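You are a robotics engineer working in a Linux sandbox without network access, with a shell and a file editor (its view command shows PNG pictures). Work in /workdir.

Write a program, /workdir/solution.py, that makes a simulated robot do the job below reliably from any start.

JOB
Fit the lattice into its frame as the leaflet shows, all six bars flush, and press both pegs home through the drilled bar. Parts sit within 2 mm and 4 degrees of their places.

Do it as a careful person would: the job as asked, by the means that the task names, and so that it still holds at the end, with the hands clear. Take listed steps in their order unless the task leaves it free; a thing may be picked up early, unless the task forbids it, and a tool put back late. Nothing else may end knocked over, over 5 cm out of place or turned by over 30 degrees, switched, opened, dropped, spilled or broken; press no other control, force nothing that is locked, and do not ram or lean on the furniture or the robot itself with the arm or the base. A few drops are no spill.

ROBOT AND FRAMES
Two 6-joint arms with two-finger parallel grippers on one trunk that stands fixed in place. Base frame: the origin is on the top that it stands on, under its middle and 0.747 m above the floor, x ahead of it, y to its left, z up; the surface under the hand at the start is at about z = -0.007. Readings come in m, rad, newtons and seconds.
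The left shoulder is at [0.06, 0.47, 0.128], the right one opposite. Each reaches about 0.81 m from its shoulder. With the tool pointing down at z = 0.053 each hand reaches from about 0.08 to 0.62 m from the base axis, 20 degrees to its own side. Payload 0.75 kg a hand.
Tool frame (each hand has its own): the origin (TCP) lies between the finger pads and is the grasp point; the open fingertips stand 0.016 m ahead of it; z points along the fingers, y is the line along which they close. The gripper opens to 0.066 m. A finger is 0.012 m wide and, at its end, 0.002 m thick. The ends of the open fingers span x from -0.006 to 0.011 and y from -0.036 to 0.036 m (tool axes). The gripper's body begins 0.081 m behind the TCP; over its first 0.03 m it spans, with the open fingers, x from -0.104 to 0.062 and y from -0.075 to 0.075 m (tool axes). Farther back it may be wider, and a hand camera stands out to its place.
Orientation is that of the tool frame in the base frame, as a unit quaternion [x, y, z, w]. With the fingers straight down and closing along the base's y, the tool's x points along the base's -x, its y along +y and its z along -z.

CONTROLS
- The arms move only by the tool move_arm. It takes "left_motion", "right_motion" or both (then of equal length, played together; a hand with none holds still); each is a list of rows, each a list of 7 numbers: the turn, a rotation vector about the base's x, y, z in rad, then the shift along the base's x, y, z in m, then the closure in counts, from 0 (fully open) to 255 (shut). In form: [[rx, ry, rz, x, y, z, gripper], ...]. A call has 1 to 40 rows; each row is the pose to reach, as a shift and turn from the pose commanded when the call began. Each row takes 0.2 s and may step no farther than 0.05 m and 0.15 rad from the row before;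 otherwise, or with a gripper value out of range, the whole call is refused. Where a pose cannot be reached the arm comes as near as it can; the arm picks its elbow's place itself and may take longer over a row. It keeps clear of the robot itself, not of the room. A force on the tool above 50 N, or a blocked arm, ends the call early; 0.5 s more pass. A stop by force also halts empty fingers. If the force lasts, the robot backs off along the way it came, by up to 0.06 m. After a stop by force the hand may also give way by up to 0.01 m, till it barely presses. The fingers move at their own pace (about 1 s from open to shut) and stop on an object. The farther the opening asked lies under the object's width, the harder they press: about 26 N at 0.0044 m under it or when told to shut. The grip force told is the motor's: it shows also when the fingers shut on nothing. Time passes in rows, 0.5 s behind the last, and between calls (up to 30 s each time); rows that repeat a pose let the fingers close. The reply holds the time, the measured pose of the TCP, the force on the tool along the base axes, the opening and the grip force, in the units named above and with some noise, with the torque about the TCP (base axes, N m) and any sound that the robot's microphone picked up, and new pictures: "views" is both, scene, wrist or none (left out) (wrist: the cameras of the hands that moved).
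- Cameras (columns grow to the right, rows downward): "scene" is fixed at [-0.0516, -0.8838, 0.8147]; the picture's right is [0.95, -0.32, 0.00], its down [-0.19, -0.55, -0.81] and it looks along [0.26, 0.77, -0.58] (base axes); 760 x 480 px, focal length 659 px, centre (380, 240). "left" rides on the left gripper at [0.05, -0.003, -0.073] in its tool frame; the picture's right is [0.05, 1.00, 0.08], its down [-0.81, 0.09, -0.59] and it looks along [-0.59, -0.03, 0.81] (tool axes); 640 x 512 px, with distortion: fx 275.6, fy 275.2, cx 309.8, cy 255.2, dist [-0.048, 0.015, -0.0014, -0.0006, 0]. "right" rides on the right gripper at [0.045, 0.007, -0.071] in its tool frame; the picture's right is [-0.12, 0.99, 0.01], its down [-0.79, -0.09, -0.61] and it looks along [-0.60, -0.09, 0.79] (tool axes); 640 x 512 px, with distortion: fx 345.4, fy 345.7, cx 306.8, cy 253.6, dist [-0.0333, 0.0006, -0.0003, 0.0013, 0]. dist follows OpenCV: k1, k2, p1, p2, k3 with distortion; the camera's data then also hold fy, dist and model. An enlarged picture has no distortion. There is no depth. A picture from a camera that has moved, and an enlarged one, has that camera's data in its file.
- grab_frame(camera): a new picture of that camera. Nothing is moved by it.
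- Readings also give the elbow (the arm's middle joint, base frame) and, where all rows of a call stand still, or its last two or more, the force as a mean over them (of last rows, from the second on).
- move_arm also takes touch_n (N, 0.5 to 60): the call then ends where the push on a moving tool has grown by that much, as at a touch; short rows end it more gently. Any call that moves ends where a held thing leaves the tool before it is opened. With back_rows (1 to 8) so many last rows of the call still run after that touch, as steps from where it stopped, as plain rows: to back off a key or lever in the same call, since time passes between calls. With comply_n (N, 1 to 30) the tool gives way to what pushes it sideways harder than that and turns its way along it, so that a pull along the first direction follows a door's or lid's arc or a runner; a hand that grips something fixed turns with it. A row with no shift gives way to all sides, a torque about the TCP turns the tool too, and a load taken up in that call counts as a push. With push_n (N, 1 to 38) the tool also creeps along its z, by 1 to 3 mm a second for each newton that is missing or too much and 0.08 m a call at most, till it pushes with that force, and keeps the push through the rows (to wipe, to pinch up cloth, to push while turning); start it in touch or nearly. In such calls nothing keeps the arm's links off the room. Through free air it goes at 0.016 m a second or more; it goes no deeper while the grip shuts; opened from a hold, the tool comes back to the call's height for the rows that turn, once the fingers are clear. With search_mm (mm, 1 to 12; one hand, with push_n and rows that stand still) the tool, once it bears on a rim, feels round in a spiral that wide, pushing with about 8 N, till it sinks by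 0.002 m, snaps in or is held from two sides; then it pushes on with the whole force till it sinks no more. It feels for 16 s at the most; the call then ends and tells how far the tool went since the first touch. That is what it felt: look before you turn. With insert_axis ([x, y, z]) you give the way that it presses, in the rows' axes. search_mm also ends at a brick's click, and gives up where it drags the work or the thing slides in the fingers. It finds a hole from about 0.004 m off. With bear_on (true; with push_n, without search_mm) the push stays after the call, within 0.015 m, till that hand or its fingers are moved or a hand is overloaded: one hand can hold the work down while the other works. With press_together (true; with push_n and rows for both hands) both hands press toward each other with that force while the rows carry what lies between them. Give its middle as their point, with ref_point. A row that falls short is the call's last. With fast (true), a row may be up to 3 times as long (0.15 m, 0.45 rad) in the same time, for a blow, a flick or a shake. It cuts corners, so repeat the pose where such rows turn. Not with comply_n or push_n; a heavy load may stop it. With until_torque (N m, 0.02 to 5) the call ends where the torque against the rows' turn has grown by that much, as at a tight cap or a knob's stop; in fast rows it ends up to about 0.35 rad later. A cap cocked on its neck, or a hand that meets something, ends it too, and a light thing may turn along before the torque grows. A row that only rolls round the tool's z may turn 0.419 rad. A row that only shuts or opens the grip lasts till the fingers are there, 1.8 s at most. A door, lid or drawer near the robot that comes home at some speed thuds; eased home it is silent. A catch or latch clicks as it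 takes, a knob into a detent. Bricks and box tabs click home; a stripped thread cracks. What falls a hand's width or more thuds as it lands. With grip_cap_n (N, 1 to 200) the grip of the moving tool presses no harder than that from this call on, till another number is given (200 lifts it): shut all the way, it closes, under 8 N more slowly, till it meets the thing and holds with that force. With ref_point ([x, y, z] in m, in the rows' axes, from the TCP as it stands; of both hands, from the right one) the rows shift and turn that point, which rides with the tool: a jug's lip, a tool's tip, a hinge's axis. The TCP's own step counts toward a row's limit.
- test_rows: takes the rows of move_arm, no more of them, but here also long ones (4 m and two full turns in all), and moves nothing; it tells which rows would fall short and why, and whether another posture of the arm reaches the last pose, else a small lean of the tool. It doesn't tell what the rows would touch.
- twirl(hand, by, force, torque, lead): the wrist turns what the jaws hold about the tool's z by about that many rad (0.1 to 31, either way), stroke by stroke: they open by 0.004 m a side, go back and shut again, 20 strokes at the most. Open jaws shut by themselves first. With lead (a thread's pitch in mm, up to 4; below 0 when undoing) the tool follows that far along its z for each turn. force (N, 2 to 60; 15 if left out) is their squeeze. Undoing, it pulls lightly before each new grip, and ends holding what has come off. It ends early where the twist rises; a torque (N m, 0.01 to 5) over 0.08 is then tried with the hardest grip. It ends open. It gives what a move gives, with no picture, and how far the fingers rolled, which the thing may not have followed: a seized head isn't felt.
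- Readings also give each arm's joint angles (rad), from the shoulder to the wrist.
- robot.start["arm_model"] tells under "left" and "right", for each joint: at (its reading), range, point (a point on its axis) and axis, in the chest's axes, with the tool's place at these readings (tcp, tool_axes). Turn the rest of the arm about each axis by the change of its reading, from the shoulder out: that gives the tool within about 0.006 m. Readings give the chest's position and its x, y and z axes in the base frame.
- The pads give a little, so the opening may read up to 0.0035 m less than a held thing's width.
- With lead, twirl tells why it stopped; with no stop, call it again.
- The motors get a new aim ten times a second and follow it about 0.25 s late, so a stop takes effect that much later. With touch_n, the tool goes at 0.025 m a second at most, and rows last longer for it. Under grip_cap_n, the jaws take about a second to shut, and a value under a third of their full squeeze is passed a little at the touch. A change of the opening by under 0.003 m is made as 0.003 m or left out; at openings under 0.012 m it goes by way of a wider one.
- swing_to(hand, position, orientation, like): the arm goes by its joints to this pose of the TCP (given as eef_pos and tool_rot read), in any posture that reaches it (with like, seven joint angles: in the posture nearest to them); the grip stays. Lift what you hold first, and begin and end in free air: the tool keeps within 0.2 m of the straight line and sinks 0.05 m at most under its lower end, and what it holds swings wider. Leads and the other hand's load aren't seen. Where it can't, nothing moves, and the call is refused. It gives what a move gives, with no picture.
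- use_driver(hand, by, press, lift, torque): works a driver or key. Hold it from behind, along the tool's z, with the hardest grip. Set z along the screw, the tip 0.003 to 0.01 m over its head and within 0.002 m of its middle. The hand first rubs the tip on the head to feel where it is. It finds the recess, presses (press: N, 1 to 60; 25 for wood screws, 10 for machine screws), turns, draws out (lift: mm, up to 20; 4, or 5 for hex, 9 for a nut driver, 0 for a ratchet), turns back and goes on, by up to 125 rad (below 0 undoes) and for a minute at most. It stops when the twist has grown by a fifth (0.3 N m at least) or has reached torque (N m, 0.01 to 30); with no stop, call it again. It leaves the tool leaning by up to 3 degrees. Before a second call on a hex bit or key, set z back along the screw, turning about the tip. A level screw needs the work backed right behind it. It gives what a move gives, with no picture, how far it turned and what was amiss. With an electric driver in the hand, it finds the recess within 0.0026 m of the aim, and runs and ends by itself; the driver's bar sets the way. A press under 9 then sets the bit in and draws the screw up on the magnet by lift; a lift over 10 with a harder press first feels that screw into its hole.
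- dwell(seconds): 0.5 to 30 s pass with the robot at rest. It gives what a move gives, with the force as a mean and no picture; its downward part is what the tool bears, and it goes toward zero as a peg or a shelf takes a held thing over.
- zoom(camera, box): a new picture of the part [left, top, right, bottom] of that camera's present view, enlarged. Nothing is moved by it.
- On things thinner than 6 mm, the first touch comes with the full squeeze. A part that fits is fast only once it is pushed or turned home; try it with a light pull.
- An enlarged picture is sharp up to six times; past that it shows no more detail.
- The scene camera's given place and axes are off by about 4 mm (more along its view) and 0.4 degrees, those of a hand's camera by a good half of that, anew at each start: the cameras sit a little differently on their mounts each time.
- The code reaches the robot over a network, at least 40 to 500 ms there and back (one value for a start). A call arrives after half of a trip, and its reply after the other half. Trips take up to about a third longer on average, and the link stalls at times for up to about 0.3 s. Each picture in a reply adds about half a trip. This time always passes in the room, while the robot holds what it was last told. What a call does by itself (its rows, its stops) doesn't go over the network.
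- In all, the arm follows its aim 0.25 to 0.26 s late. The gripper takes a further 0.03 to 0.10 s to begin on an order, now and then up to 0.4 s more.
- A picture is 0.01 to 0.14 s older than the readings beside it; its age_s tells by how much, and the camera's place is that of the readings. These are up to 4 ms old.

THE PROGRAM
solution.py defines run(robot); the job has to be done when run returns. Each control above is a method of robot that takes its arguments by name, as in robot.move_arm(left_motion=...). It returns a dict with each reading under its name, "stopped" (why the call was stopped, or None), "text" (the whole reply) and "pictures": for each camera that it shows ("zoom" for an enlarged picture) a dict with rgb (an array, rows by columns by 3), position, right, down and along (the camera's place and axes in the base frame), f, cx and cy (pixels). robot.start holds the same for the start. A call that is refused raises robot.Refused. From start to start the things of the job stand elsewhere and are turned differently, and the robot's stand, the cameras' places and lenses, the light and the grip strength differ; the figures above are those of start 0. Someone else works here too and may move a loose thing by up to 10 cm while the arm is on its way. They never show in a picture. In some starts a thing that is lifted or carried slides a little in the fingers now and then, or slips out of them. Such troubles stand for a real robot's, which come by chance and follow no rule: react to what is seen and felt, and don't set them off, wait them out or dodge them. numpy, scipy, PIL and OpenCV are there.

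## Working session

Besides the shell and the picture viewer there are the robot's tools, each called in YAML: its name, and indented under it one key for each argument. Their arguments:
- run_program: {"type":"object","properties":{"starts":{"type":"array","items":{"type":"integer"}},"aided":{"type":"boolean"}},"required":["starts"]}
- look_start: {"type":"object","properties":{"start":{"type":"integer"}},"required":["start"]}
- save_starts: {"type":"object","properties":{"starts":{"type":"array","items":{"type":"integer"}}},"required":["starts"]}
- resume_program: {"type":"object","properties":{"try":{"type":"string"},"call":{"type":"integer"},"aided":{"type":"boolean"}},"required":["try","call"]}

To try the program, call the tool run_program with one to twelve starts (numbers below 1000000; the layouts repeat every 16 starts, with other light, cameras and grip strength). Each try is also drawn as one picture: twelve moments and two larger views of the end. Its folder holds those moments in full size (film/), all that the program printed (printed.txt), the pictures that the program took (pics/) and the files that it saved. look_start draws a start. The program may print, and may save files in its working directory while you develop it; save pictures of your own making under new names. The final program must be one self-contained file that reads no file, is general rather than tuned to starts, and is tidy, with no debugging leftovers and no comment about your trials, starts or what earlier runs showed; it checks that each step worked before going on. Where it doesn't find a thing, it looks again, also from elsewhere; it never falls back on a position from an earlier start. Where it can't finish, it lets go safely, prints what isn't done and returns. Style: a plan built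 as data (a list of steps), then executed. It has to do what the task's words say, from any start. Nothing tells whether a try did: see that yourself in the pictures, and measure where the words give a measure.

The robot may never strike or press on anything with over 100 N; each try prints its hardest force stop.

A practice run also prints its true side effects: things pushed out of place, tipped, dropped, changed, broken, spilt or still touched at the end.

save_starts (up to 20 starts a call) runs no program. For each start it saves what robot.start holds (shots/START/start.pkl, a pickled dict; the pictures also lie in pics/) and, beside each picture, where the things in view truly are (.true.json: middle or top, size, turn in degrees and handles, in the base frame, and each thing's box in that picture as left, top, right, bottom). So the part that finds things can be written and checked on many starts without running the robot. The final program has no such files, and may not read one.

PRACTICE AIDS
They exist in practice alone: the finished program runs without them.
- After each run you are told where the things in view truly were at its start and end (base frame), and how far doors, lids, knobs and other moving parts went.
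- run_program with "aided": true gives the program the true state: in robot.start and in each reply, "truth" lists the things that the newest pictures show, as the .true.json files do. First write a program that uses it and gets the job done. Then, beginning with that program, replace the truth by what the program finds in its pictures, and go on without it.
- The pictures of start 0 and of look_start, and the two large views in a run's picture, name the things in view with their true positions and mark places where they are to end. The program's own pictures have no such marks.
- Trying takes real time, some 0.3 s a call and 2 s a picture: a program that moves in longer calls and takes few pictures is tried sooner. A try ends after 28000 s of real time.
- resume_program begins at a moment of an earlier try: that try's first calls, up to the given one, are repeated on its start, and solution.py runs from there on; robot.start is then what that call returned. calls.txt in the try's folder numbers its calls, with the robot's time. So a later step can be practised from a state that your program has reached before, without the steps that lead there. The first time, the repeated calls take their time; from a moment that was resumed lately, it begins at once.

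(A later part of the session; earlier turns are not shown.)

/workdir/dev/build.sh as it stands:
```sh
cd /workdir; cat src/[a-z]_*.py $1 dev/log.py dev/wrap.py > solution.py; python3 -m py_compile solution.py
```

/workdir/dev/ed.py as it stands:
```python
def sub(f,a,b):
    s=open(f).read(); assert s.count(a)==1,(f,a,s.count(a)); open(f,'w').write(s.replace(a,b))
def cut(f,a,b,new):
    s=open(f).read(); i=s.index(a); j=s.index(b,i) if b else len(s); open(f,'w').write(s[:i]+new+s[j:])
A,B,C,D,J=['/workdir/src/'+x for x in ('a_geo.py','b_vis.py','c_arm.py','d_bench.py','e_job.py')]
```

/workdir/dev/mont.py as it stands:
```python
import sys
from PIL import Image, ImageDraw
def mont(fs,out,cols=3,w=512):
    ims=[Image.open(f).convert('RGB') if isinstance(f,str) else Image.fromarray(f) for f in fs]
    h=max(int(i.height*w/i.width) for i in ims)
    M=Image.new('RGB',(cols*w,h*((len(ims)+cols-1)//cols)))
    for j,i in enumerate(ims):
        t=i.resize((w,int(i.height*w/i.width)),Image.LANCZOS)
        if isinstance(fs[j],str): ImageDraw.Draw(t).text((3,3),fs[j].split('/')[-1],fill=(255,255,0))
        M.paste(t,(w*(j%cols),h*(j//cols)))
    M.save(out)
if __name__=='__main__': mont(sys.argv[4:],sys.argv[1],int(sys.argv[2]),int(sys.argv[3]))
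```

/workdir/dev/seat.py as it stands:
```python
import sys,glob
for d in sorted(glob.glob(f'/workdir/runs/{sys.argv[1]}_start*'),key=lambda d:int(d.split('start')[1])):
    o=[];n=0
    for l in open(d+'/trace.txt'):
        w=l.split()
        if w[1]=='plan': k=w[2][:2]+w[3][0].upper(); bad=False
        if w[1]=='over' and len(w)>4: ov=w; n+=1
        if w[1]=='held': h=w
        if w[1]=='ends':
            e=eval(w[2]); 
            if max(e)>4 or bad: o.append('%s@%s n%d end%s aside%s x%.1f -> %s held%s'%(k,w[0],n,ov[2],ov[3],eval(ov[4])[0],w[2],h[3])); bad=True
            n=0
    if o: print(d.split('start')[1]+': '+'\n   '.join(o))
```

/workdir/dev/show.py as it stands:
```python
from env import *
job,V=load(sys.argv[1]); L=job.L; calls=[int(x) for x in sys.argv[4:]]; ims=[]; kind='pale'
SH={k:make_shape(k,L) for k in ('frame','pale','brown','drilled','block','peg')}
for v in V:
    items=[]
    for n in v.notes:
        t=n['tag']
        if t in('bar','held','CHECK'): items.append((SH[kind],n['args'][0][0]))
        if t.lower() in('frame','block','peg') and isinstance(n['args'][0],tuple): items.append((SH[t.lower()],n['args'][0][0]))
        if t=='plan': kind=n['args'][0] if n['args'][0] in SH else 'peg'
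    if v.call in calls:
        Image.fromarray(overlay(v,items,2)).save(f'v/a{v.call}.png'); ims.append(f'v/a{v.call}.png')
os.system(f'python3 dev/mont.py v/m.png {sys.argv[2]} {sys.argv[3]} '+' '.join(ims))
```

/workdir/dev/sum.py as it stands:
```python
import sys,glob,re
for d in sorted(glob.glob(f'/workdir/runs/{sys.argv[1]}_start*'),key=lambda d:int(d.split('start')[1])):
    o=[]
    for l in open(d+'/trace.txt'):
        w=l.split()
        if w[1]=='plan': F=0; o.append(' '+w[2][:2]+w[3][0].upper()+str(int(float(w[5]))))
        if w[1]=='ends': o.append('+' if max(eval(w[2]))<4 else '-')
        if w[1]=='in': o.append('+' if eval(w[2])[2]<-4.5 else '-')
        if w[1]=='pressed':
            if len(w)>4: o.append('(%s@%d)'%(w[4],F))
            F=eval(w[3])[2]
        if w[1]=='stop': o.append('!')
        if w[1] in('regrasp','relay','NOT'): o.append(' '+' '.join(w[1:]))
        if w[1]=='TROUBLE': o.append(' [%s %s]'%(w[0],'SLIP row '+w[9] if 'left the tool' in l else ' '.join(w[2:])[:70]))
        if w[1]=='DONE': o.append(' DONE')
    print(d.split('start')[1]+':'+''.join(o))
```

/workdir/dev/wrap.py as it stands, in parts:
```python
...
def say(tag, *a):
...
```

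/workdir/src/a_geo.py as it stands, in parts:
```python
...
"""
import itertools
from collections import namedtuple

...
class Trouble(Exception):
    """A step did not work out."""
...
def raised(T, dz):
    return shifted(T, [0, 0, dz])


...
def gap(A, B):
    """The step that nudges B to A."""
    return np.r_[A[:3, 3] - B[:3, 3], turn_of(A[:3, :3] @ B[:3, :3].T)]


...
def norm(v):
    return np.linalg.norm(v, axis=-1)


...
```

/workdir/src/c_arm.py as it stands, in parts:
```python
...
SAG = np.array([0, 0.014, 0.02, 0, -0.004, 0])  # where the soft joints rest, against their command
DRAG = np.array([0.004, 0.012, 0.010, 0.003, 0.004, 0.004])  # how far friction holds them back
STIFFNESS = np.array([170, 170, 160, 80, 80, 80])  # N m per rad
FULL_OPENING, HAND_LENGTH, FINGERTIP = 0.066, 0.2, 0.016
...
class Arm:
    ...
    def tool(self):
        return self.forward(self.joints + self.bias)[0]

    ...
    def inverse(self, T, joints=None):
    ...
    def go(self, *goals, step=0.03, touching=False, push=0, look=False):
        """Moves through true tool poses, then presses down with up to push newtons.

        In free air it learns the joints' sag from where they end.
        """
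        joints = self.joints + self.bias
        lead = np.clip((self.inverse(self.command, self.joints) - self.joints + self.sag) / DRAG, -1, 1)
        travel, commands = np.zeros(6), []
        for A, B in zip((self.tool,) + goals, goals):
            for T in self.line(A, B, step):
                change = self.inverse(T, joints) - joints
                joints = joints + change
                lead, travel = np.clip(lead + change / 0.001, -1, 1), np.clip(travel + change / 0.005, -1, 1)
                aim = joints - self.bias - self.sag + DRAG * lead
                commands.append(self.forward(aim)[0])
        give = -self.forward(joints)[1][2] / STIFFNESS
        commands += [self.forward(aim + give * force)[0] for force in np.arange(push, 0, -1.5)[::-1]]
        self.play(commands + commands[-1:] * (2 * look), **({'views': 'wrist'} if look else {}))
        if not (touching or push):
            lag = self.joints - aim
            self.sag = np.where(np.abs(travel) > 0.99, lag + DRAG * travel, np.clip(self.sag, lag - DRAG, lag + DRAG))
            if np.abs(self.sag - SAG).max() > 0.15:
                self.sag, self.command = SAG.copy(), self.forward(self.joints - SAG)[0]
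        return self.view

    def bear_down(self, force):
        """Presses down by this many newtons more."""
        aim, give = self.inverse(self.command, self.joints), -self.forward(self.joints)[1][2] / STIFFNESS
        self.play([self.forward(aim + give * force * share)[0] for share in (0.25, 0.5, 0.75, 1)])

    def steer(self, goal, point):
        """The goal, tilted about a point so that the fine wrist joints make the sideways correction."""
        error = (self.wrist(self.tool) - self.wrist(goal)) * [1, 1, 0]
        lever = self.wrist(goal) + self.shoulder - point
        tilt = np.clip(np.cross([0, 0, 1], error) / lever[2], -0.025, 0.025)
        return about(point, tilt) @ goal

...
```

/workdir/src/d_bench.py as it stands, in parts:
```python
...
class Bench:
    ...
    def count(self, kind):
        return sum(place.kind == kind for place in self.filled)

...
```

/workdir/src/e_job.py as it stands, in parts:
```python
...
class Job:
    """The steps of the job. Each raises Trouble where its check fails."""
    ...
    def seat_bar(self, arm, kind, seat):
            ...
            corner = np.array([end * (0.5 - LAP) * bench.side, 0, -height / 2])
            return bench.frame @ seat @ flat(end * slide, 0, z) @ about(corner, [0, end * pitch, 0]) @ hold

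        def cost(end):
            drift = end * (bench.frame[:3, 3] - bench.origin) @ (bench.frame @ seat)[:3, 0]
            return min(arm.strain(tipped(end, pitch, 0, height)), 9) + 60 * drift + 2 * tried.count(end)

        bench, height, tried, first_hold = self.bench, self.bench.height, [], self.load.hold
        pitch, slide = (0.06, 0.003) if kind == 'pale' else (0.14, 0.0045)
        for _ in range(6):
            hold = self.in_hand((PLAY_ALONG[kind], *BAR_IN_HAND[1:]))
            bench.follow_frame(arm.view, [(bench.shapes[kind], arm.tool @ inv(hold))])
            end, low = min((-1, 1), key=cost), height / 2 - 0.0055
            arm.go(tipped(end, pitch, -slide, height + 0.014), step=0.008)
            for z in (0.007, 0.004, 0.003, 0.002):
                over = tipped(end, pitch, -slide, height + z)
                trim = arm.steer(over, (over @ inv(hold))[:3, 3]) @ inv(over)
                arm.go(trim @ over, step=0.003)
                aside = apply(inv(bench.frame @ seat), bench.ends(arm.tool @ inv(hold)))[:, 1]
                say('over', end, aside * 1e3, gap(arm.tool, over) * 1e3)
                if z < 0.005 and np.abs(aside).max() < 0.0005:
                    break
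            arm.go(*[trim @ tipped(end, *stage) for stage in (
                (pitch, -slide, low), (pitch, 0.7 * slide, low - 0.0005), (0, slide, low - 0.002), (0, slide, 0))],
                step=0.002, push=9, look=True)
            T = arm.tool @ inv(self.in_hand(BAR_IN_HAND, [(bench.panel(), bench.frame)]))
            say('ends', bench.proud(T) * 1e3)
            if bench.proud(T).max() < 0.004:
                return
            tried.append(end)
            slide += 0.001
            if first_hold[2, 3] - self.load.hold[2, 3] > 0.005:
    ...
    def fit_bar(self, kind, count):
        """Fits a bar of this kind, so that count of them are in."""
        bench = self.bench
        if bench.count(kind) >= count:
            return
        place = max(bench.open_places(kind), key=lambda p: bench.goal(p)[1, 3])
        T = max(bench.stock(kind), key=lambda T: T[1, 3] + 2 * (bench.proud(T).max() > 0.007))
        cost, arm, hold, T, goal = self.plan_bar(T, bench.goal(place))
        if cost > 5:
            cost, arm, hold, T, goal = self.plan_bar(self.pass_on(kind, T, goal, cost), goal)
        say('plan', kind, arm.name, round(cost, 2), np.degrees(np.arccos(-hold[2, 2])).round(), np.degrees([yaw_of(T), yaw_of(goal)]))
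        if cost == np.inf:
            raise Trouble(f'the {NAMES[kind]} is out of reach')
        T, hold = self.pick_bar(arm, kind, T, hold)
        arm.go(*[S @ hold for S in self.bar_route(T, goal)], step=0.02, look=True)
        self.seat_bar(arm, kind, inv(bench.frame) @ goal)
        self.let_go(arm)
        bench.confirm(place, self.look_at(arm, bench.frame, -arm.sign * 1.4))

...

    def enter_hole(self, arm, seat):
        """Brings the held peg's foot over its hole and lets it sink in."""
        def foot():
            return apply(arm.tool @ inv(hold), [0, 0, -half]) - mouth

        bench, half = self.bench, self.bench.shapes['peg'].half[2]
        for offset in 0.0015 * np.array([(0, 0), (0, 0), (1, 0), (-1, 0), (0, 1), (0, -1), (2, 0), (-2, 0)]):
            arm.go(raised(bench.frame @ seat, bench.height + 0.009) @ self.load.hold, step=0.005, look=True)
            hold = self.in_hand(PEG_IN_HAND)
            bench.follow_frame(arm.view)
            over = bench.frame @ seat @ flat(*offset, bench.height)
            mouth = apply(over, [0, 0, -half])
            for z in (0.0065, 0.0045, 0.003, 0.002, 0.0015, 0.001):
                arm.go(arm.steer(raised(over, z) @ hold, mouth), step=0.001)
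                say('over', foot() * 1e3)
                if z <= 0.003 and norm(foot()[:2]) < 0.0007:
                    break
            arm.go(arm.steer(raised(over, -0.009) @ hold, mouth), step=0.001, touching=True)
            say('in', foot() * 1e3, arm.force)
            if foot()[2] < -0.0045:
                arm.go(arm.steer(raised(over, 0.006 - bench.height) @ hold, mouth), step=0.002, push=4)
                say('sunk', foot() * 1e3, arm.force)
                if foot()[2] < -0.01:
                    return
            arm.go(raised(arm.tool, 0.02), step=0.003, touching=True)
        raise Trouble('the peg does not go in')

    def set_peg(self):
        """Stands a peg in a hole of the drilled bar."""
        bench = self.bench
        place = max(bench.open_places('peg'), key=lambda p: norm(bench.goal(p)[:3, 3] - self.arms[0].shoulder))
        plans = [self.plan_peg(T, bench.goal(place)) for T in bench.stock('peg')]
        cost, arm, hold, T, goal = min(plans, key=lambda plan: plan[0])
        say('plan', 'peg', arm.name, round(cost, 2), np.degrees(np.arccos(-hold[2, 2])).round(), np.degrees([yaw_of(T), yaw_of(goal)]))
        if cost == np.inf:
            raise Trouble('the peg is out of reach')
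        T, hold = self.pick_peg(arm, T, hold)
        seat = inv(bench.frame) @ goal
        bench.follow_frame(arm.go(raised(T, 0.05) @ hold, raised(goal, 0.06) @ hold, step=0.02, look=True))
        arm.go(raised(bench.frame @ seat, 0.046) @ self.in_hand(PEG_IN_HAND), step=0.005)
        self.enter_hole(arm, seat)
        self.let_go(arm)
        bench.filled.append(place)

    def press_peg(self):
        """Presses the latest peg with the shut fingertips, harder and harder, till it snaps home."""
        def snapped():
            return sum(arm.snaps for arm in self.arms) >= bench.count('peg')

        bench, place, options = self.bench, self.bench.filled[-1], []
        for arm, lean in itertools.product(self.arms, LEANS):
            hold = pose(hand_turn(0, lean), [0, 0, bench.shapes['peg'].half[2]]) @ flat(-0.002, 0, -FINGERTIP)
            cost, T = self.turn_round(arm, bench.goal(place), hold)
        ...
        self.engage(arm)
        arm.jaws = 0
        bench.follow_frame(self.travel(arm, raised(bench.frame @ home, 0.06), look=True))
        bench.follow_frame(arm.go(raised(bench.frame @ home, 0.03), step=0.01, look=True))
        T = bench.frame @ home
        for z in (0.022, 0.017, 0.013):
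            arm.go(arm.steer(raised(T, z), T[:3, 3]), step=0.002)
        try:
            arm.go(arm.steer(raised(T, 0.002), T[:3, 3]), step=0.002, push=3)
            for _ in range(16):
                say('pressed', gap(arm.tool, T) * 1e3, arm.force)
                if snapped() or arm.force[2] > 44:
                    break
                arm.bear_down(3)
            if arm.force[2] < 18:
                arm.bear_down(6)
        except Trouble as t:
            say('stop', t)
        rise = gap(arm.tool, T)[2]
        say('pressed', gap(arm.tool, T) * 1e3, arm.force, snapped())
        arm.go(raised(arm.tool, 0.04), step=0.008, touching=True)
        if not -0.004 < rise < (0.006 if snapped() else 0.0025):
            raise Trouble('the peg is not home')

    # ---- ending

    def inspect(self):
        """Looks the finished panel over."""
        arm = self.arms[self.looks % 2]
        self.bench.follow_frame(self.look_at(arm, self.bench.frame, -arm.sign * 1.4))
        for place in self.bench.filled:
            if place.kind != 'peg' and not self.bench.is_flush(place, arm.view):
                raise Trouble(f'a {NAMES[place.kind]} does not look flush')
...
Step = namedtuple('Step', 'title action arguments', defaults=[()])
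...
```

```bash
cd /workdir && cp -r src dev/src_018 && PYTHONPATH=dev python3 - <<'E'
from ed import *
sub(C,"DRAG = np.array([0.004, 0.012, 0.010, 0.003, 0.004, 0.004])  # how far friction holds them back\n",
"DRAG = np.array([0.004, 0.003, 0.008, 0.0015, 0.002, 0.003])  # how far friction holds them back\nDRAG_BY_REACH = np.array([0, 0.03, 0, 0, 0, 0])\n")
sub(C,"""        lead = np.clip((self.inverse(self.command, self.joints) - self.joints + self.sag) / DRAG, -1, 1)
""","""        drag = DRAG + DRAG_BY_REACH * max(0, norm((goals[-1][:3, 3] - self.shoulder)[:2]) - 0.24)
        lead = np.clip((self.inverse(self.command, self.joints) - self.joints + self.sag) / drag, -1, 1)
        gain = 1 if norm(gap(goals[-1], self.tool)[:3]) > 0.012 else 0.6
""")
sub(C,"self.sag + DRAG * lead","self.sag + drag * lead")
sub(C,"""            self.sag = np.where(np.abs(travel) > 0.99, lag + DRAG * travel, np.clip(self.sag, lag - DRAG, lag + DRAG))
""","""            sag = np.where(np.abs(travel) > 0.99, lag + drag * travel, np.clip(self.sag, lag - drag, lag + drag))
            self.sag = self.sag + gain * (sag - self.sag)
""")
sub(J,"(0.06, 0.003) if kind == 'pale' else (0.14, 0.0045)","(0.12, 0.003) if kind == 'pale' else (0.2, 0.0045)")
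sub(J,"end, low = min((-1, 1), key=cost), height / 2 - 0.0055","end, low = min((-1, 1), key=cost), height / 2 - 0.007")
sub(J,"(pitch, -slide, low), (pitch, 0.7 * slide, low - 0.0005), (0, slide, low - 0.002), (0, slide, 0))],",
      "(pitch, -slide, low), (0.62 * pitch, 0.7 * slide, low - 0.0005), (0, slide, low - 0.0015), (0, slide, 0))],")
sub(J,"""                if foot()[2] < -0.01:
                    return
""","""                if foot()[2] < -0.01:
                    return self.ease_off(arm)
""")
sub(J,'''    def enter_hole(self, arm, seat):''','''    def ease_off(self, arm):
        """Lifts the peg off the hole's catch, which would otherwise shoot it out when it is let go."""
        free = arm.tool[2, 3] + 0.002
        for lift in (0.003, 0.003, 0.004, 0.005):
            if arm.tool[2, 3] < free:
                arm.go(raised(arm.tool, lift), step=0.002, touching=True)
                say('eased', (arm.tool[2, 3] - free + 0.002) * 1e3, arm.force)

    def enter_hole(self, arm, seat):''')
sub(J,'''    def set_peg(self):
        """Stands a peg in a hole of the drilled bar."""
        bench = self.bench
''','''    def set_peg(self, count):
        """Stands a peg in a hole of the drilled bar, so that count of them are in."""
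        bench = self.bench
        if bench.count('peg') >= count:
            return
''')
sub(J,'''    def press_peg(self):''','''    def press_peg(self, count):''')
sub(J,""">= bench.count('peg')

        bench, place""",""">= count

        self.set_peg(count)
        bench, place""")
cut(J,"        try:\n            arm.go(arm.steer(raised(T, 0.002)","    # ---- ending",'''        with contextlib.suppress(Trouble):
            arm.go(arm.steer(raised(T, 0.002), T[:3, 3]), step=0.002, push=3)
            for _ in range(16):
                say('pressed', gap(arm.tool, T) * 1e3, arm.force)
                if snapped() or arm.force[2] > 44 or gap(arm.tool, T)[2] < -0.003:
                    break
                arm.bear_down(3)
            if snapped() and arm.force[2] < 18:
                arm.bear_down(6)
        rise, force = gap(arm.tool, T)[2], arm.force
        arm.go(raised(arm.tool, 0.04), step=0.008, touching=True)
        say('pressed', np.array([0, 0, rise]) * 1e3, force, snapped())
        if not snapped() and rise < 0:
            bench.filled.remove(place)
            raise Trouble('the peg is no longer in its hole')
        if not snapped() or rise > 0.006:
            raise Trouble('the peg is not home')

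''')
sub(A,"import itertools\n","import contextlib\nimport itertools\n")
for w,n in(('first',1),('second',2)):
    sub(J,f"Step('set the {w} peg', Job.set_peg)",f"Step('set the {w} peg', Job.set_peg, ({n},))")
    sub(J,f"Step('press the {w} peg home', Job.press_peg)",f"Step('press the {w} peg home', Job.press_peg, ({n},))")
E
sh dev/build.sh; grep -h 'pressed.*True' runs/01[4-7]_start*/trace.txt | awk '{print $3}' | cut -d, -f3 | sort -n | tr '\n' ' '
```

```text
-0.9 -0.4 0. 0.1 0.3 0.3 0.4 0.6 0.8 1. 1.4 1.6 1.6 1.9 1.9 2. 2. 2. 2.1 2.2 2.5 2.5 2.6 3.2 3.4 3.7 3.7 
```

run_program:
  starts: [0,5,14,2,4,8,9,10]
  aided: true

```text
start 0: the program ran to its end; ended at 533 s after 201 calls; force stops 0; side effects: none; picture: runs/019_start0/film.png
truly, at the start (base frame, m): lattice frame middle [0.301, 0.055, 0.004], turned -91.0 degrees; pale lattice bar middle [0.205, 0.239, 0.004], turned 23.0 degrees; pale lattice bar middle [0.256, -0.146, 0.004], turned 175.0 degrees; pale lattice bar middle [0.269, -0.096, 0.004], turned -1.0 degrees; brown lattice bar middle [0.307, 0.315, 0.004], turned 4.0 degrees; drilled lattice bar middle [0.189, -0.224, 0.004], turned 2.0 degrees; brown lattice bar middle [0.282, 0.52, 0.004], turned -24.0 degrees; dark peg middle [0.195, 0.376, 0.018], turned 122.0 degrees; dark peg middle [0.232, 0.367, 0.018], turned -95.0 degrees; peg block middle [0.213, 0.372, 0.002], turned -14.0 degrees; lattice leaflet middle [0.542, 0.03, 0.124], turned -87.0 degrees; brass spacer middle [0.317, -0.294, 0.005], turned -135.0 degrees; brass spacer middle [0.195, -0.323, 0.005], turned -114.0 degrees; red wedge middle [0.283, 0.737, 0.022], turned -111.0 degrees
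truly, at the end (base frame, m): lattice frame middle [0.307, 0.051, 0.004], turned -91.0 degrees; pale lattice bar middle [0.308, 0.103, 0.004], turned -1.0 degrees; pale lattice bar middle [0.306, -0.001, 0.004], turned 179.0 degrees; pale lattice bar middle [0.307, 0.051, 0.004], turned -1.0 degrees; brown lattice bar middle [0.359, 0.05, 0.004], turned -91.0 degrees; drilled lattice bar middle [0.307, 0.051, 0.004], turned 89.0 degrees; brown lattice bar middle [0.255, 0.052, 0.004], turned -91.0 degrees; dark peg middle [0.309, 0.156, 0.01], turned 113.0 degrees; dark peg middle [0.304, -0.054, 0.01], turned -134.0 degrees; peg block middle [0.211, 0.373, 0.002], turned -13.0 degrees; brass spacer middle [0.195, -0.323, 0.005], turned -114.0 degrees; brass spacer middle [0.317, -0.294, 0.005], turned -135.0 degrees; guide bar middle [0.412, -0.486, 0.0], turned -104.0 degrees; short rail blank middle [0.186, -0.601, 0.003], turned -124.0 degrees; drill jig leaflet middle [0.575, -0.534, 0.124], turned -90.0 degrees; red wedge middle [0.283, 0.737, 0.022], turned -111.0 degrees
All steps are done.

start 5: the program ran to its end; ended at 721 s after 298 calls; force stops 9, the hardest at 56 N; side effects: lt high1 is still touched; lt peg1 is still touched; picture: runs/019_start5/film.png
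truly, at the start (base frame, m): lattice frame middle [0.325, -0.03, 0.009], turned -16.0 degrees; pale lattice bar middle [0.319, -0.359, 0.009], turned 177.0 degrees; pale lattice bar middle [0.33, 0.357, 0.009], turned -164.0 degrees; pale lattice bar middle [0.331, 0.179, 0.009], turned -6.0 degrees; brown lattice bar middle [0.338, -0.237, 0.009], turned -13.0 degrees; drilled lattice bar middle [0.273, -0.286, 0.009], turned 1.0 degrees; brown lattice bar middle [0.359, 0.137, 0.009], turned -5.0 degrees; dark peg middle [0.277, 0.271, 0.025], turned 60.0 degrees; dark peg middle [0.316, 0.277, 0.025], turned -94.0 degrees; peg block middle [0.297, 0.274, 0.008], turned 10.0 degrees; lattice leaflet middle [0.607, -0.022, 0.121], turned -97.0 degrees
truly, at the end (base frame, m): lattice frame middle [0.211, 0.19, 0.02], turned 48.0 degrees; pale lattice bar middle [0.246, 0.23, 0.025], turned -42.0 degrees; pale lattice bar middle [0.175, 0.15, 0.015], turned 138.0 degrees; pale lattice bar middle [0.211, 0.19, 0.02], turned -42.0 degrees; brown lattice bar middle [0.251, 0.154, 0.02], turned 49.0 degrees; drilled lattice bar middle [0.211, 0.19, 0.025], turned 48.0 degrees; brown lattice bar middle [0.171, 0.225, 0.02], turned 48.0 degrees; dark peg middle [0.411, -0.024, 0.002], turned 32.0 degrees; dark peg middle [0.282, 0.271, 0.037], turned -108.0 degrees; peg block middle [0.309, 0.264, 0.008], turned 10.0 degrees; brass spacer middle [0.194, -0.404, 0.008], turned -113.0 degrees; brass spacer middle [0.36, -0.438, 0.008], turned -51.0 degrees; guide bar middle [0.376, -0.667, 0.006], turned -96.0 degrees; dowel block middle [0.161, 0.625, 0.008], turned 21.0 degrees; drill jig leaflet middle [0.554, -0.681, 0.121], turned -95.0 degrees; lattice leaflet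 middle [0.607, -0.022, 0.121], turned -97.0 degrees
Trying to press the first peg home: the peg is no longer in its hole
Trying to press the first peg home: the left arm stopped: stopped in row 3 (left hand): the force on the tool passed its limit at 54 N (the readings are from after the stop); the commanded pose is now the measured one
Trying to press the first peg home: the left arm stopped: stopped in row 6 (left hand): the force on the tool passed its limit at 53 N (the readings are from after the stop); the commanded pose is now the measured one
Trying to press the first peg home: the left arm stopped: stopped in row 4 (left hand): the force on the tool passed its limit at 54 N (the readings are from after the stop); the commanded pose is now the measured one
Trying to press the first peg home: the left arm stopped: stopped in row 4 (left hand): the force on the tool passed its limit at 52 N (the readings are from after the stop); the commanded pose is now the measured one
Trying to take the hands away: the left arm stopped: stopped in row 4 (left hand): the force on the tool passed its limit at 56 N (the readings are from after the stop); the commanded pose is now the measured one
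Trying to take the hands away: the left arm stopped: stopped in row 4 (left hand): the force on the tool passed its limit at 53 N (the readings are from after the stop); the commanded pose is now the measured one
Trying to take the hands away: the left arm stopped: stopped in row 4 (left hand): the force on the tool passed its limit at 56 N (the readings are from after the stop); the commanded pose is now the measured one
Trying to take the hands away: the left arm stopped: stopped in row 4 (left hand): the force on the tool passed its limit at 54 N (the readings are from after the stop); the commanded pose is now the measured one
Trying to take the hands away: the left arm stopped: stopped in row 4 (left hand): the force on the tool passed its limit at 54 N (the readings are from after the stop); the commanded pose is now the measured one
Not done: press the first peg home; set the second peg; press the second peg home; check that all bars are flush; take the hands away

start 14: the program ran to its end; ended at 594 s after 237 calls; force stops 0; side effects: none; picture: runs/019_start14/film.png
truly, at the start (base frame, m): lattice frame middle [0.205, 0.001, 0.007], turned 6.0 degrees; pale lattice bar middle [0.309, 0.179, 0.007], turned 1.0 degrees; pale lattice bar middle [0.328, 0.239, 0.007], turned 11.0 degrees; pale lattice bar middle [0.291, -0.293, 0.007], turned -162.0 degrees; brown lattice bar middle [0.282, 0.305, 0.007], turned 12.0 degrees; drilled lattice bar middle [0.341, -0.153, 0.007], turned 7.0 degrees; brown lattice bar middle [0.204, -0.218, 0.007], turned 14.0 degrees; dark peg middle [0.268, 0.381, 0.023], turned 40.0 degrees; dark peg middle [0.31, 0.378, 0.023], turned 102.0 degrees; guide bar middle [0.49, -0.556, 0.002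], turned -95.0 degrees; brass spacer middle [0.336, -0.345, 0.007], turned -74.0 degrees; short rail blank middle [0.293, -0.585, 0.006], turned -90.0 degrees; brass spacer middle [0.274, -0.348, 0.007], turned -93.0 degrees; drill jig leaflet middle [0.648, -0.542, 0.127], turned -84.0 degrees; peg block middle [0.289, 0.38, 0.005], turned -4.0 degrees; bush block middle [0.388, -0.793, 0.006], turned 6.0 degrees
truly, at the end (base frame, m): lattice frame middle [0.208, 0.008, 0.007], turned 9.0 degrees; pale lattice bar middle [0.208, 0.008, 0.007], turned -81.0 degrees; pale lattice bar middle [0.264, 0.016, 0.007], turned -81.0 degrees; pale lattice bar middle [0.152, -0.001, 0.007], turned -81.0 degrees; brown lattice bar middle [0.2, 0.064, 0.007], turned 9.0 degrees; drilled lattice bar middle [0.208, 0.008, 0.007], turned 9.0 degrees; brown lattice bar middle [0.216, -0.048, 0.007], turned 9.0 degrees; dark peg middle [0.321, 0.025, 0.015], turned 49.0 degrees; dark peg middle [0.095, -0.009, 0.015], turned 4.0 degrees; peg block middle [0.285, 0.381, 0.005], turned -7.0 degrees; brass spacer middle [0.274, -0.348, 0.007], turned -93.0 degrees; brass spacer middle [0.336, -0.345, 0.007], turned -74.0 degrees; short rail blank middle [0.293, -0.585, 0.006], turned -90.0 degrees; guide bar middle [0.49, -0.556, 0.002], turned -95.0 degrees; drill jig leaflet middle [0.648, -0.542, 0.127], turned -84.0 degrees; bush block middle [0.388, -0.793, 0.006], turned 6.0 degrees
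All steps are done.

start 2: the program ran to its end; ended at 463 s after 191 calls; force stops 0; side effects: none; picture: runs/019_start2/film.png
truly, at the start (base frame, m): lattice frame middle [0.251, 0.013, 0.008], turned -72.0 degrees; pale lattice bar middle [0.22, 0.18, 0.008], turned 18.0 degrees; pale lattice bar middle [0.412, -0.248, 0.008], turned -175.0 degrees; pale lattice bar middle [0.31, -0.179, 0.008], turned 9.0 degrees; brown lattice bar middle [0.203, 0.233, 0.008], turned 22.0 degrees; drilled lattice bar middle [0.301, -0.131, 0.008], turned 14.0 degrees; brown lattice bar middle [0.065, 0.272, 0.008], turned -176.0 degrees; dark peg middle [0.206, 0.359, 0.024], turned -152.0 degrees; dark peg middle [0.246, 0.363, 0.024], turned -109.0 degrees; lattice leaflet middle [0.552, 0.051, 0.136], turned -77.0 degrees; peg block middle [0.226, 0.361, 0.006], turned 6.0 degrees; brass spacer middle [0.297, -0.304, 0.007], turned -90.0 degrees; red wedge middle [0.116, 0.617, 0.023], turned -73.0 degrees; brass spacer middle [0.389, -0.32, 0.007], turned -124.0 degrees
truly, at the end (base frame, m): lattice frame middle [0.247, 0.012, 0.008], turned -72.0 degrees; pale lattice bar middle [0.231, 0.064, 0.008], turned 18.0 degrees; pale lattice bar middle [0.264, -0.04, 0.008], turned -162.0 degrees; pale lattice bar middle [0.247, 0.012, 0.008], turned 18.0 degrees; brown lattice bar middle [0.195, -0.004, 0.008], turned -72.0 degrees; drilled lattice bar middle [0.247, 0.013, 0.008], turned 108.0 degrees; brown lattice bar middle [0.299, 0.029, 0.008], turned 108.0 degrees; dark peg middle [0.28, -0.093, 0.015], turned -175.0 degrees; dark peg middle [0.213, 0.118, 0.016], turned -147.0 degrees; peg block middle [0.225, 0.362, 0.006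], turned 5.0 degrees; brass spacer middle [0.297, -0.304, 0.007], turned -90.0 degrees; short rail blank middle [0.263, -0.595, 0.008], turned -95.0 degrees; brass spacer middle [0.389, -0.32, 0.007], turned -124.0 degrees; red wedge middle [0.116, 0.617, 0.023], turned -73.0 degrees; guide bar middle [0.476, -0.517, 0.004], turned -78.0 degrees; drill jig leaflet middle [0.677, -0.487, 0.136], turned -76.0 degrees
All steps are done.

start 4: the program ran to its end; ended at 537 s after 215 calls; force stops 0; side effects: none; picture: runs/019_start4/film.png
truly, at the start (base frame, m): lattice frame middle [0.21, 0.007, 0.003], turned 98.0 degrees; pale lattice bar middle [0.281, -0.143, 0.003], turned -172.0 degrees; pale lattice bar middle [0.339, -0.278, 0.003], turned -155.0 degrees; pale lattice bar middle [0.195, 0.191, 0.003], turned 7.0 degrees; brown lattice bar middle [0.342, 0.328, 0.003], turned -170.0 degrees; drilled lattice bar middle [0.234, 0.231, 0.003], turned -170.0 degrees; brown lattice bar middle [0.311, -0.204, 0.003], turned 16.0 degrees; dark peg middle [0.1, 0.305, 0.018], turned -60.0 degrees; dark peg middle [0.139, 0.307, 0.018], turned -72.0 degrees; lattice leaflet middle [0.495, 0.089, 0.122], turned -80.0 degrees; brass spacer middle [0.373, -0.333, 0.003], turned -86.0 degrees; peg block middle [0.12, 0.306, 0.002], turned 2.0 degrees; brass spacer middle [0.26, -0.388, 0.003], turned -108.0 degrees
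truly, at the end (base frame, m): lattice frame middle [0.208, 0.017, 0.003], turned 97.0 degrees; pale lattice bar middle [0.208, 0.017, 0.003], turned -173.0 degrees; pale lattice bar middle [0.214, -0.036, 0.003], turned -173.0 degrees; pale lattice bar middle [0.202, 0.07, 0.003], turned 7.0 degrees; brown lattice bar middle [0.26, 0.023, 0.003], turned 96.0 degrees; drilled lattice bar middle [0.208, 0.017, 0.003], turned 97.0 degrees; brown lattice bar middle [0.155, 0.011, 0.003], turned 97.0 degrees; dark peg middle [0.195, 0.124, 0.01], turned -53.0 degrees; dark peg middle [0.22, -0.089, 0.011], turned -86.0 degrees; brass spacer middle [0.26, -0.388, 0.003], turned -108.0 degrees; short rail blank middle [0.218, -0.564, 0.004], turned -105.0 degrees; brass spacer middle [0.373, -0.333, 0.003], turned -86.0 degrees; peg block middle [0.12, 0.306, 0.002], turned 1.0 degrees; red wedge middle [0.153, 0.634, 0.02], turned -104.0 degrees; guide bar middle [0.508, -0.529, 0.0], turned -84.0 degrees; drill jig leaflet middle [0.637, -0.512, 0.122], turned -80.0 degrees
Trying to fit the second brown bar: the brown bar is not flush
Trying to fit the second brown bar: no loose brown bar is seen
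All steps are done.

start 8: the program ran to its end; ended at 540 s after 191 calls; force stops 0; side effects: none; picture: runs/019_start8/film.png
truly, at the start (base frame, m): lattice frame middle [0.299, -0.107, 0.009], turned -107.0 degrees; pale lattice bar middle [0.331, 0.063, 0.009], turned -3.0 degrees; pale lattice bar middle [0.255, 0.251, 0.009], turned 149.0 degrees; pale lattice bar middle [0.354, -0.444, 0.009], turned 163.0 degrees; brown lattice bar middle [0.302, -0.303, 0.009], turned 167.0 degrees; drilled lattice bar middle [0.407, 0.112, 0.009], turned 175.0 degrees; brown lattice bar middle [0.249, -0.333, 0.009], turned -9.0 degrees; lattice leaflet middle [0.584, -0.208, 0.128], turned -97.0 degrees; peg block middle [0.474, 0.223, 0.008], turned -12.0 degrees; brass spacer middle [0.277, -0.512, 0.009], turned -142.0 degrees; brass spacer middle [0.223, -0.5, 0.009], turned -84.0 degrees
truly, at the end (base frame, m): lattice frame middle [0.296, -0.1, 0.009], turned -105.0 degrees; pale lattice bar middle [0.296, -0.1, 0.009], turned -15.0 degrees; pale lattice bar middle [0.31, -0.047, 0.009], turned 165.0 degrees; pale lattice bar middle [0.281, -0.153, 0.009], turned 165.0 degrees; brown lattice bar middle [0.242, -0.085, 0.009], turned -105.0 degrees; drilled lattice bar middle [0.296, -0.1, 0.009], turned 75.0 degrees; brown lattice bar middle [0.349, -0.114, 0.009], turned 75.0 degrees; dark peg middle [0.325, 0.008, 0.017], turned 59.0 degrees; dark peg middle [0.266, -0.208, 0.017], turned 92.0 degrees; brass spacer middle [0.277, -0.512, 0.009], turned -142.0 degrees; brass spacer middle [0.223, -0.5, 0.009], turned -84.0 degrees; red wedge middle [0.309, 0.532, 0.026], turned -43.0 degrees; dowel block middle [0.258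, 0.6, 0.008], turned 16.0 degrees; short rail blank middle [0.155, -0.643, 0.009], turned -108.0 degrees; guide bar middle [0.364, -0.725, 0.006], turned -89.0 degrees; peg block middle [0.474, 0.223, 0.008], turned -14.0 degrees
All steps are done.

start 9: the program ran to its end; ended at 558 s after 213 calls; force stops 0; side effects: none; picture: runs/019_start9/film.png
truly, at the start (base frame, m): lattice frame middle [0.301, 0.058, 0.005], turned -76.0 degrees; pale lattice bar middle [0.281, 0.204, 0.005], turned 10.0 degrees; pale lattice bar middle [0.372, -0.266, 0.005], turned -166.0 degrees; pale lattice bar middle [0.246, 0.307, 0.005], turned 7.0 degrees; brown lattice bar middle [0.257, -0.132, 0.005], turned 22.0 degrees; drilled lattice bar middle [0.326, 0.27, 0.005], turned -163.0 degrees; brown lattice bar middle [0.319, -0.189, 0.005], turned -162.0 degrees; dark peg middle [0.336, 0.433, 0.02], turned 35.0 degrees; dark peg middle [0.371, 0.45, 0.02], turned 148.0 degrees; lattice leaflet middle [0.554, 0.067, 0.124], turned -74.0 degrees; brass spacer middle [0.3, -0.386, 0.005], turned -48.0 degrees; brass spacer middle [0.434, -0.349, 0.005], turned -40.0 degrees; peg block middle [0.353, 0.442, 0.003], turned 26.0 degrees
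truly, at the end (base frame, m): lattice frame middle [0.296, 0.057, 0.005], turned -77.0 degrees; pale lattice bar middle [0.296, 0.057, 0.005], turned 13.0 degrees; pale lattice bar middle [0.308, 0.006, 0.005], turned -167.0 degrees; pale lattice bar middle [0.284, 0.108, 0.005], turned 13.0 degrees; brown lattice bar middle [0.347, 0.069, 0.005], turned 103.0 degrees; drilled lattice bar middle [0.296, 0.057, 0.005], turned 103.0 degrees; brown lattice bar middle [0.245, 0.045, 0.005], turned -77.0 degrees; dark peg middle [0.321, -0.047, 0.012], turned -9.0 degrees; dark peg middle [0.272, 0.16, 0.012], turned 169.0 degrees; brass spacer middle [0.3, -0.386, 0.005], turned -48.0 degrees; peg block middle [0.355, 0.441, 0.003], turned 25.0 degrees; short rail blank middle [0.29, -0.546, 0.005], turned -73.0 degrees; brass spacer middle [0.434, -0.349, 0.005], turned -40.0 degrees; guide bar middle [0.532, -0.495, 0.001], turned -89.0 degrees; bush block middle [0.468, -0.75, 0.004], turned 12.0 degrees
Trying to fit the second pale bar: the pale bar is not where it was
All steps are done.

start 10: the program ran to its end; ended at 503 s after 193 calls; force stops 0; side effects: none; picture: runs/019_start10/film.png
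truly, at the start (base frame, m): lattice frame middle [0.318, -0.022, 0.007], turned -82.0 degrees; pale lattice bar middle [0.372, 0.428, 0.007], turned 171.0 degrees; pale lattice bar middle [0.36, 0.265, 0.007], turned -170.0 degrees; pale lattice bar middle [0.321, -0.312, 0.007], turned -178.0 degrees; brown lattice bar middle [0.372, 0.197, 0.007], turned 28.0 degrees; drilled lattice bar middle [0.385, -0.202, 0.007], turned 171.0 degrees; brown lattice bar middle [0.294, -0.26, 0.007], turned 3.0 degrees; dark peg middle [0.4, 0.327, 0.024], turned 161.0 degrees; dark peg middle [0.443, 0.328, 0.024], turned 141.0 degrees; lattice leaflet middle [0.616, 0.002, 0.121], turned -87.0 degrees; peg block middle [0.422, 0.327, 0.006], turned 1.0 degrees; brass spacer middle [0.372, -0.367, 0.006], turned -94.0 degrees; brass spacer middle [0.437, -0.367, 0.006], turned -76.0 degrees
truly, at the end (base frame, m): lattice frame middle [0.317, -0.023, 0.007], turned -82.0 degrees; pale lattice bar middle [0.309, 0.035, 0.007], turned -172.0 degrees; pale lattice bar middle [0.317, -0.022, 0.007], turned -172.0 degrees; pale lattice bar middle [0.326, -0.08, 0.007], turned -172.0 degrees; brown lattice bar middle [0.375, -0.014, 0.007], turned 98.0 degrees; drilled lattice bar middle [0.317, -0.022, 0.007], turned -82.0 degrees; brown lattice bar middle [0.26, -0.031, 0.007], turned 98.0 degrees; dark peg middle [0.334, -0.138, 0.015], turned 164.0 degrees; dark peg middle [0.3, 0.094, 0.015], turned 149.0 degrees; short rail blank middle [0.233, -0.561, 0.007], turned -95.0 degrees; brass spacer middle [0.372, -0.367, 0.006], turned -94.0 degrees; red wedge middle [0.232, 0.625, 0.024], turned -140.0 degrees; peg block middle [0.421, 0.327, 0.006], turned 2.0 degrees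; brass spacer middle [0.437, -0.367, 0.006], turned -76.0 degrees; dowel block middle [0.116, 0.628, 0.006], turned 13.0 degrees; guide bar middle [0.491, -0.562, 0.003], turned -74.0 degrees
All steps are done.
```

```bash
cd /workdir && python3 dev/sum.py 019 | cut -c1-330; python3 dev/seat.py 019; sed -n '/plan peg/,$p' runs/019_start5/trace.txt | grep -v -e cand -e holes | cut -c1-150 | head -60
```

```text
0: paL0+ paR16+ paR0+ brL0-+ brL0+ drR8+ peL18+ prR0(True@22) peL10+ prL0(True@23) DONE
2: paL0+ paR0+ paR0+ brL0+ brL0+ drR0+ peL18+ prR0(True@7) peL10+ prL0(True@7) DONE
4: paL0+ paR0+ paR0+ brL0+ brR0+ [106 the brown bar is not flush] [119 no loose brown bar is seen] drL0+ peL18+ prR0(True@14) peL10+ prL0(True@15) DONE
5: paL0+ paL8+ paR0+ brL0+ brR0--+ drR0+ peL33+ prR16(False@10) [175 the peg is no longer in its hole] peL33------ [258 the left arm stopped: stopped in row 3 (left hand): the force on the t] [263 the left arm stopped: stopped in row 6 (left hand): the force on the t] [268 the left arm stopped: stopped in row 4 (left hand): the 
8: paL16+ paL30+ paR0+ brR0+ brR0+ drL23-+ peL40+ prR0(True@6) peL10+ prL0(True@7) DONE
9: paL0+ paL0 [38 the pale bar is not where it was] paL0+ paR0+ brR23+ brR0+ drL0+ peL18+ prR0(True@12) peL10+ prL0(True@21) DONE
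10: paL0+ paL8+ paR0+ brL8+ brR0+ drR0+ peL33+ prR0(True@14) peL18+ prL0(True@15) DONE
14: paL0+ paL0+ paR0+ brL0- regrasp+ brR0+ drR0- regrasp- regrasp+ peL18+ prL0(True@13) peL26+ prL0(True@13) DONE
0: brL@86 n2 end-1 aside[-0.02,-0.21] x-0.2 -> [10.2,11.3] held[-0.2,0.1,-0.2,-0.,25.4,-0.4]
   brL@94 n3 end1 aside[-0.3,-0.34] x-0.2 -> [-1.03,0.22] held[0.1,0.,-0.2,-0.,0.,2.8]
5: brR@104 n4 end1 aside[0.46,1.21] x0.2 -> [-4.2,4.5] held[5.3,0.1,0.1,-0.,-17.,3.2]
   brR@113 n4 end-1 aside[-0.09,-0.5] x0.0 -> [9.2,12.5] held[3.2,-0.2,0.,-0.1,-1.,-5.4]
   brR@122 n4 end1 aside[-1.35,-0.89] x0.5 -> [-0.5,-2.9] held[-1.6,-0.2,0.2,0.,4.1,-5.2]
8: drL@119 n3 end-1 aside[0.01,0.43] x0.4 -> [12.8,10.4] held[2.3,-0.2,0.4,0.1,29.6,-0.6]
   drL@127 n3 end1 aside[-0.26,-0.44] x-0.4 -> [-0.6,0.11] held[-2.5,0.2,-0.3,0.,5.8,1.1]
14: brL@86 n4 end1 aside[0.12,0.97] x-0.6 -> [9.2,11.4] held[1.6,0.7,10.9,0.3,-5.1,-1.3]
   brL@101 n4 end-1 aside[-1.19,0.52] x0.1 -> [-0.34,-1.03] held[0.9,0.8,-0.3,-0.,4.,4.6]
   drR@136 n2 end-1 aside[-0.26,0.] x-0.7 -> [10.8,9.9] held[-2.5,-0.2,12.4,-0.,0.2,-3.5]
   drR@151 n4 end1 aside[-0.56,-0.52] x0.2 -> [10.,10.7] held[-2.6,-0.7,11.4,-0.,-5.6,0.9]
   drR@166 n4 end-1 aside[0.8,-0.07] x0.1 -> [-2.9,0.4] held[2.,-0.3,0.,0.,-7.9,-3.]
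144 plan peg left 1.05 33.0 [8.1,-40.]
146 block 1.00/82 [3.,-1.,2.5,0.,-1.1,2.]
146 peg 0.74/20 [0.3,0.1,0.1,-1.2,1.7,0.]
147 block 0.83/76 [3.8,1.9,0.6,-0.3,0.6,-1.2]
147 peg 0.70/19 [-0.,0.2,0.,-0.6,-0.1,0.]
149 grasp [-0.1,-0.1,-0.2,5.1,-2.1,-0.8]
152 frame 0.96/425 [2.1,-1.4,2.7,-6.5,-0.5,0.1]
152 held 0.90/35 [0.1,-0.3,2.1,-2.5,-1.6,-0.]
154 held 1.00/38 [-0.4,-0.,0.3,-1.6,-1.5,-0.]
154 frame 0.99/143 [0.1,0.3,-0.2,-0.3,-1.1,0.2]
155 over [1.4,-0.5,6.5]
156 over [-0.6,0.8,2.]
157 over [-0.94,1.74,1.27]
158 over [-0.65,0.84,1.83]
159 over [0.27,-0.82,1.89]
160 over [-0.2,2.3,-0.4]
161 in [0.5,-0.3,-9.] [2.5,-4.,2.8]
162 sunk [1.8,-0.6,-14.3] [-6.3,9.,9.6]
163 eased 5.141437384641066 [2.2,-4.5,-3.4]
166 plan press right 1.32 16.0
168 frame 0.95/83 [-2.,0.4,-2.2,-0.5,0.4,-1.5]
169 frame 0.90/208 [-0.4,0.2,-0.3,2.3,0.,-0.5]
173 pressed [3.8,-3.3,2.3,-10.9,0.1,-7.9] [1.,-0.1,8.]
174 pressed [2.2,-5.4,-3.4,-20.6,8.7,-8.9] [-0.3,-1.3,10.2]
175 pressed [0.,0.,-3.4] [-0.3,-1.3,10.2] False
175 TROUBLE the peg is no longer in its hole
191 refound 0.92/3462 [0.1,-0.2,0.9,1.6,0.3,0.4]
191 plan peg left 1.06 33.0 [2.2,-40.]
193 block 1.00/82 [3.1,1.7,2.4,-0.2,-1.5,3.2]
193 peg 0.89/24 [0.2,-0.1,-0.,0.2,-0.2,-0.1]
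194 block 0.79/75 [3.9,2.,0.6,-0.1,0.2,-2.5]
194 peg 0.81/22 [0.,0.3,0.2,-0.9,0.4,0.]
196 grasp [-1.,-0.8,-0.2,-1.1,1.3,-6.2]
199 frame 0.92/417 [2.5,-0.2,1.2,-5.4,-1.9,-0.3]
199 held 0.97/37 [-0.1,-0.3,1.9,-2.2,0.6,-0.]
201 held 0.92/35 [-0.5,0.,0.2,-1.5,0.5,-0.]
201 frame 0.89/254 [0.1,0.1,0.3,-0.3,0.2,0.3]
202 over [2.2,-3.8,18.]
203 over [2.5,-3.6,17.6]
204 over [3.2,-4.9,17.2]
205 over [2.8,-1.3,9.2]
206 over [3.1,-1.4,8.9]
207 over [3.2,-1.7,8.6]
208 in [5.1,-2.7,6.3] [3.2,-2.3,33.4]
210 held 0.62/24 [-0.6,-0.1,-0.1,-2.4,0.6,0.]
210 frame 1.00/112 [0.6,0.4,-0.3,1.6,-0.8,1.7]
211 over [0.6,0.6,6.5]
212 over [1.,0.5,6.5]
213 over [1.8,-0.8,6.3]
214 over [1.8,-1.2,5.9]
215 over [1.7,-1.2,5.8]
216 over [0.7,0.3,2.5]
217 in [1.1,-0.1,-4.2] [2.4,-0.8,34.]
219 held 0.74/28 [0.8,-0.1,6.4,-5.3,-4.4,-0.]
219 frame 1.00/137 [-0.3,-0.,-0.1,-1.,-0.5,0.1]
220 over [-2.5,0.7,2.4]
221 over [-2.4,0.9,2.4]
222 over [-1.3,0.6,2.3]
223 over [-0.06,-0.32,1.67]
224 in [1.54,-1.19,1.2] [-1.2,1.4,36.5]
```

View /workdir/runs/019_start5/film.png

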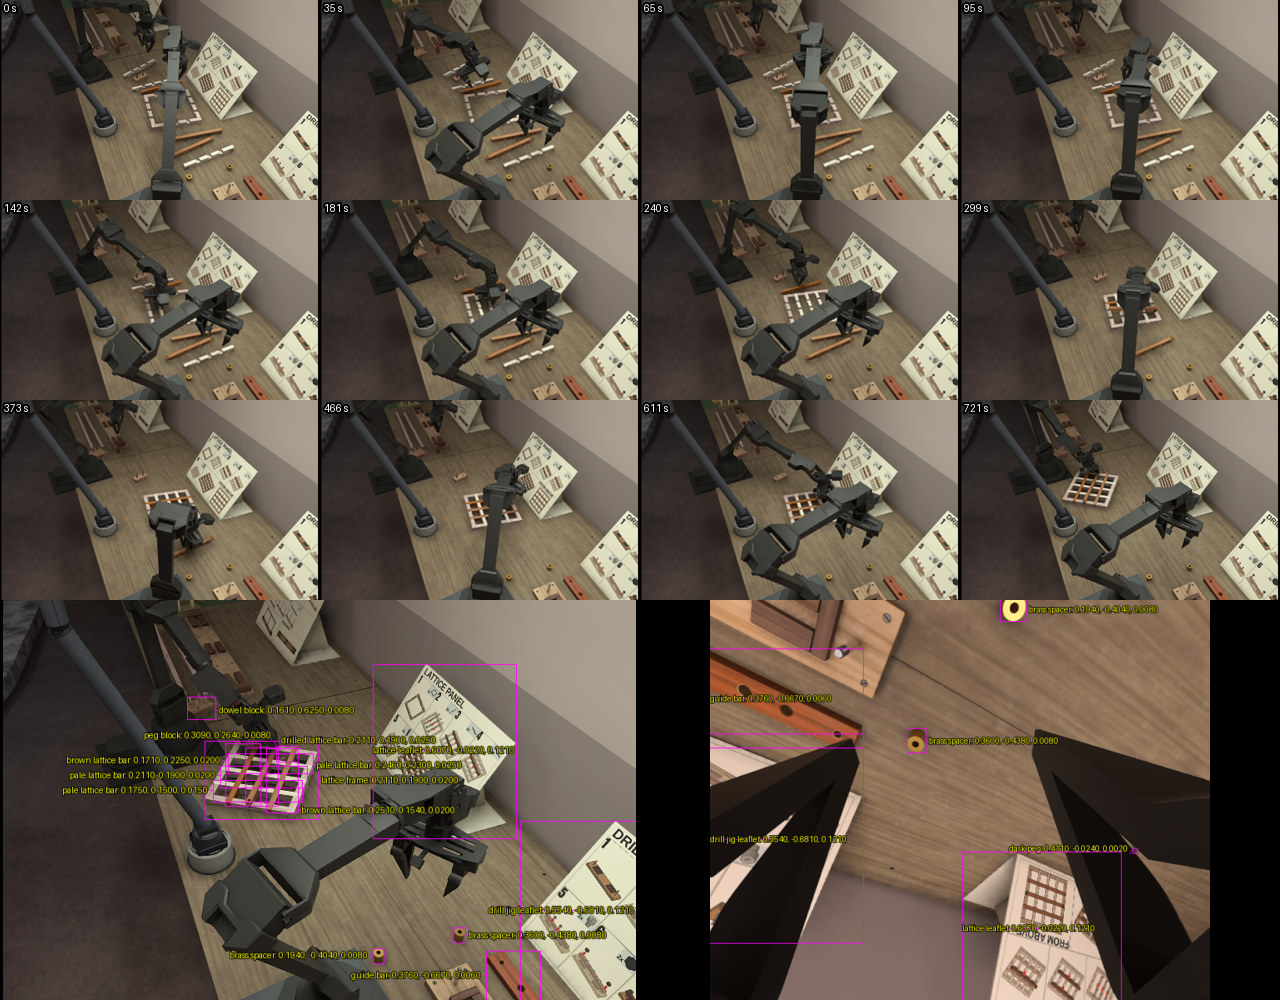

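```bash
cd /workdir && python3 dev/show.py runs/019_start5 2 640 168 169 199 201; grep -h -B1 eased runs/019_start*/trace.txt | grep -v '^--' | cut -c1-60 | awk '{if($2=="sunk")printf "\n%s %s",$3,$4; else printf "  e%.1f",$3}'
```

```text
[0.8,-0.5,-14.8] [-2.2,3.9,11.5]  e0.5  e0.8  e2.2
[1.4,-0.6,-14.4] [0.7,0.,10.5]  e1.8  e2.9
[0.4,-1.3,-17.3] [1.5,-2.6,9.8]  e0.8  e1.0  e1.0  e1.0
[0.1,-0.7,-18.] [-0.7,-0.3,10.]  e0.1  e0.0  e0.0  e0.3
[0.9,-0.2,-17.8] [0.2,-2.5,9.7]  e0.6  e0.8  e0.4  e0.3
[-0.1,-0.3,-18.2] [-0.9,3.,11.5]  e0.2  e0.2  e0.2  e1.6
[-0.7,-0.1,-21.6] [-0.4,1.,7.2]  e1.2  e2.4
[0.3,0.,-19.9] [0.8,-2.1,6.8]  e0.7  e1.0  e2.4
[-1.2,1.4,-15.5] [-3.3,8.4,8.9]  e-0.3  e-0.3  e1.0  e2.3
[-0.,-0.3,-16.8] [0.,0.4,9.9]  e0.6  e0.6  e2.3
[1.8,-0.6,-14.3] [-6.3,9.,9.6]  e5.1
[0.4,-0.1,-20.7] [-2.4,10.1,5.6]  e2.4
[-0.,0.5,-20.3] [-0.1,-2.1,7.6]  e0.0  e-0.3  e-0.0  e-0.0
[0.1,0.3,-15.9] [-2.,7.,9.]  e0.3  e0.4  e0.3  e0.3
[0.7,-0.9,-15.] [-1.1,0.7,11.]  e1.3  e2.3
```

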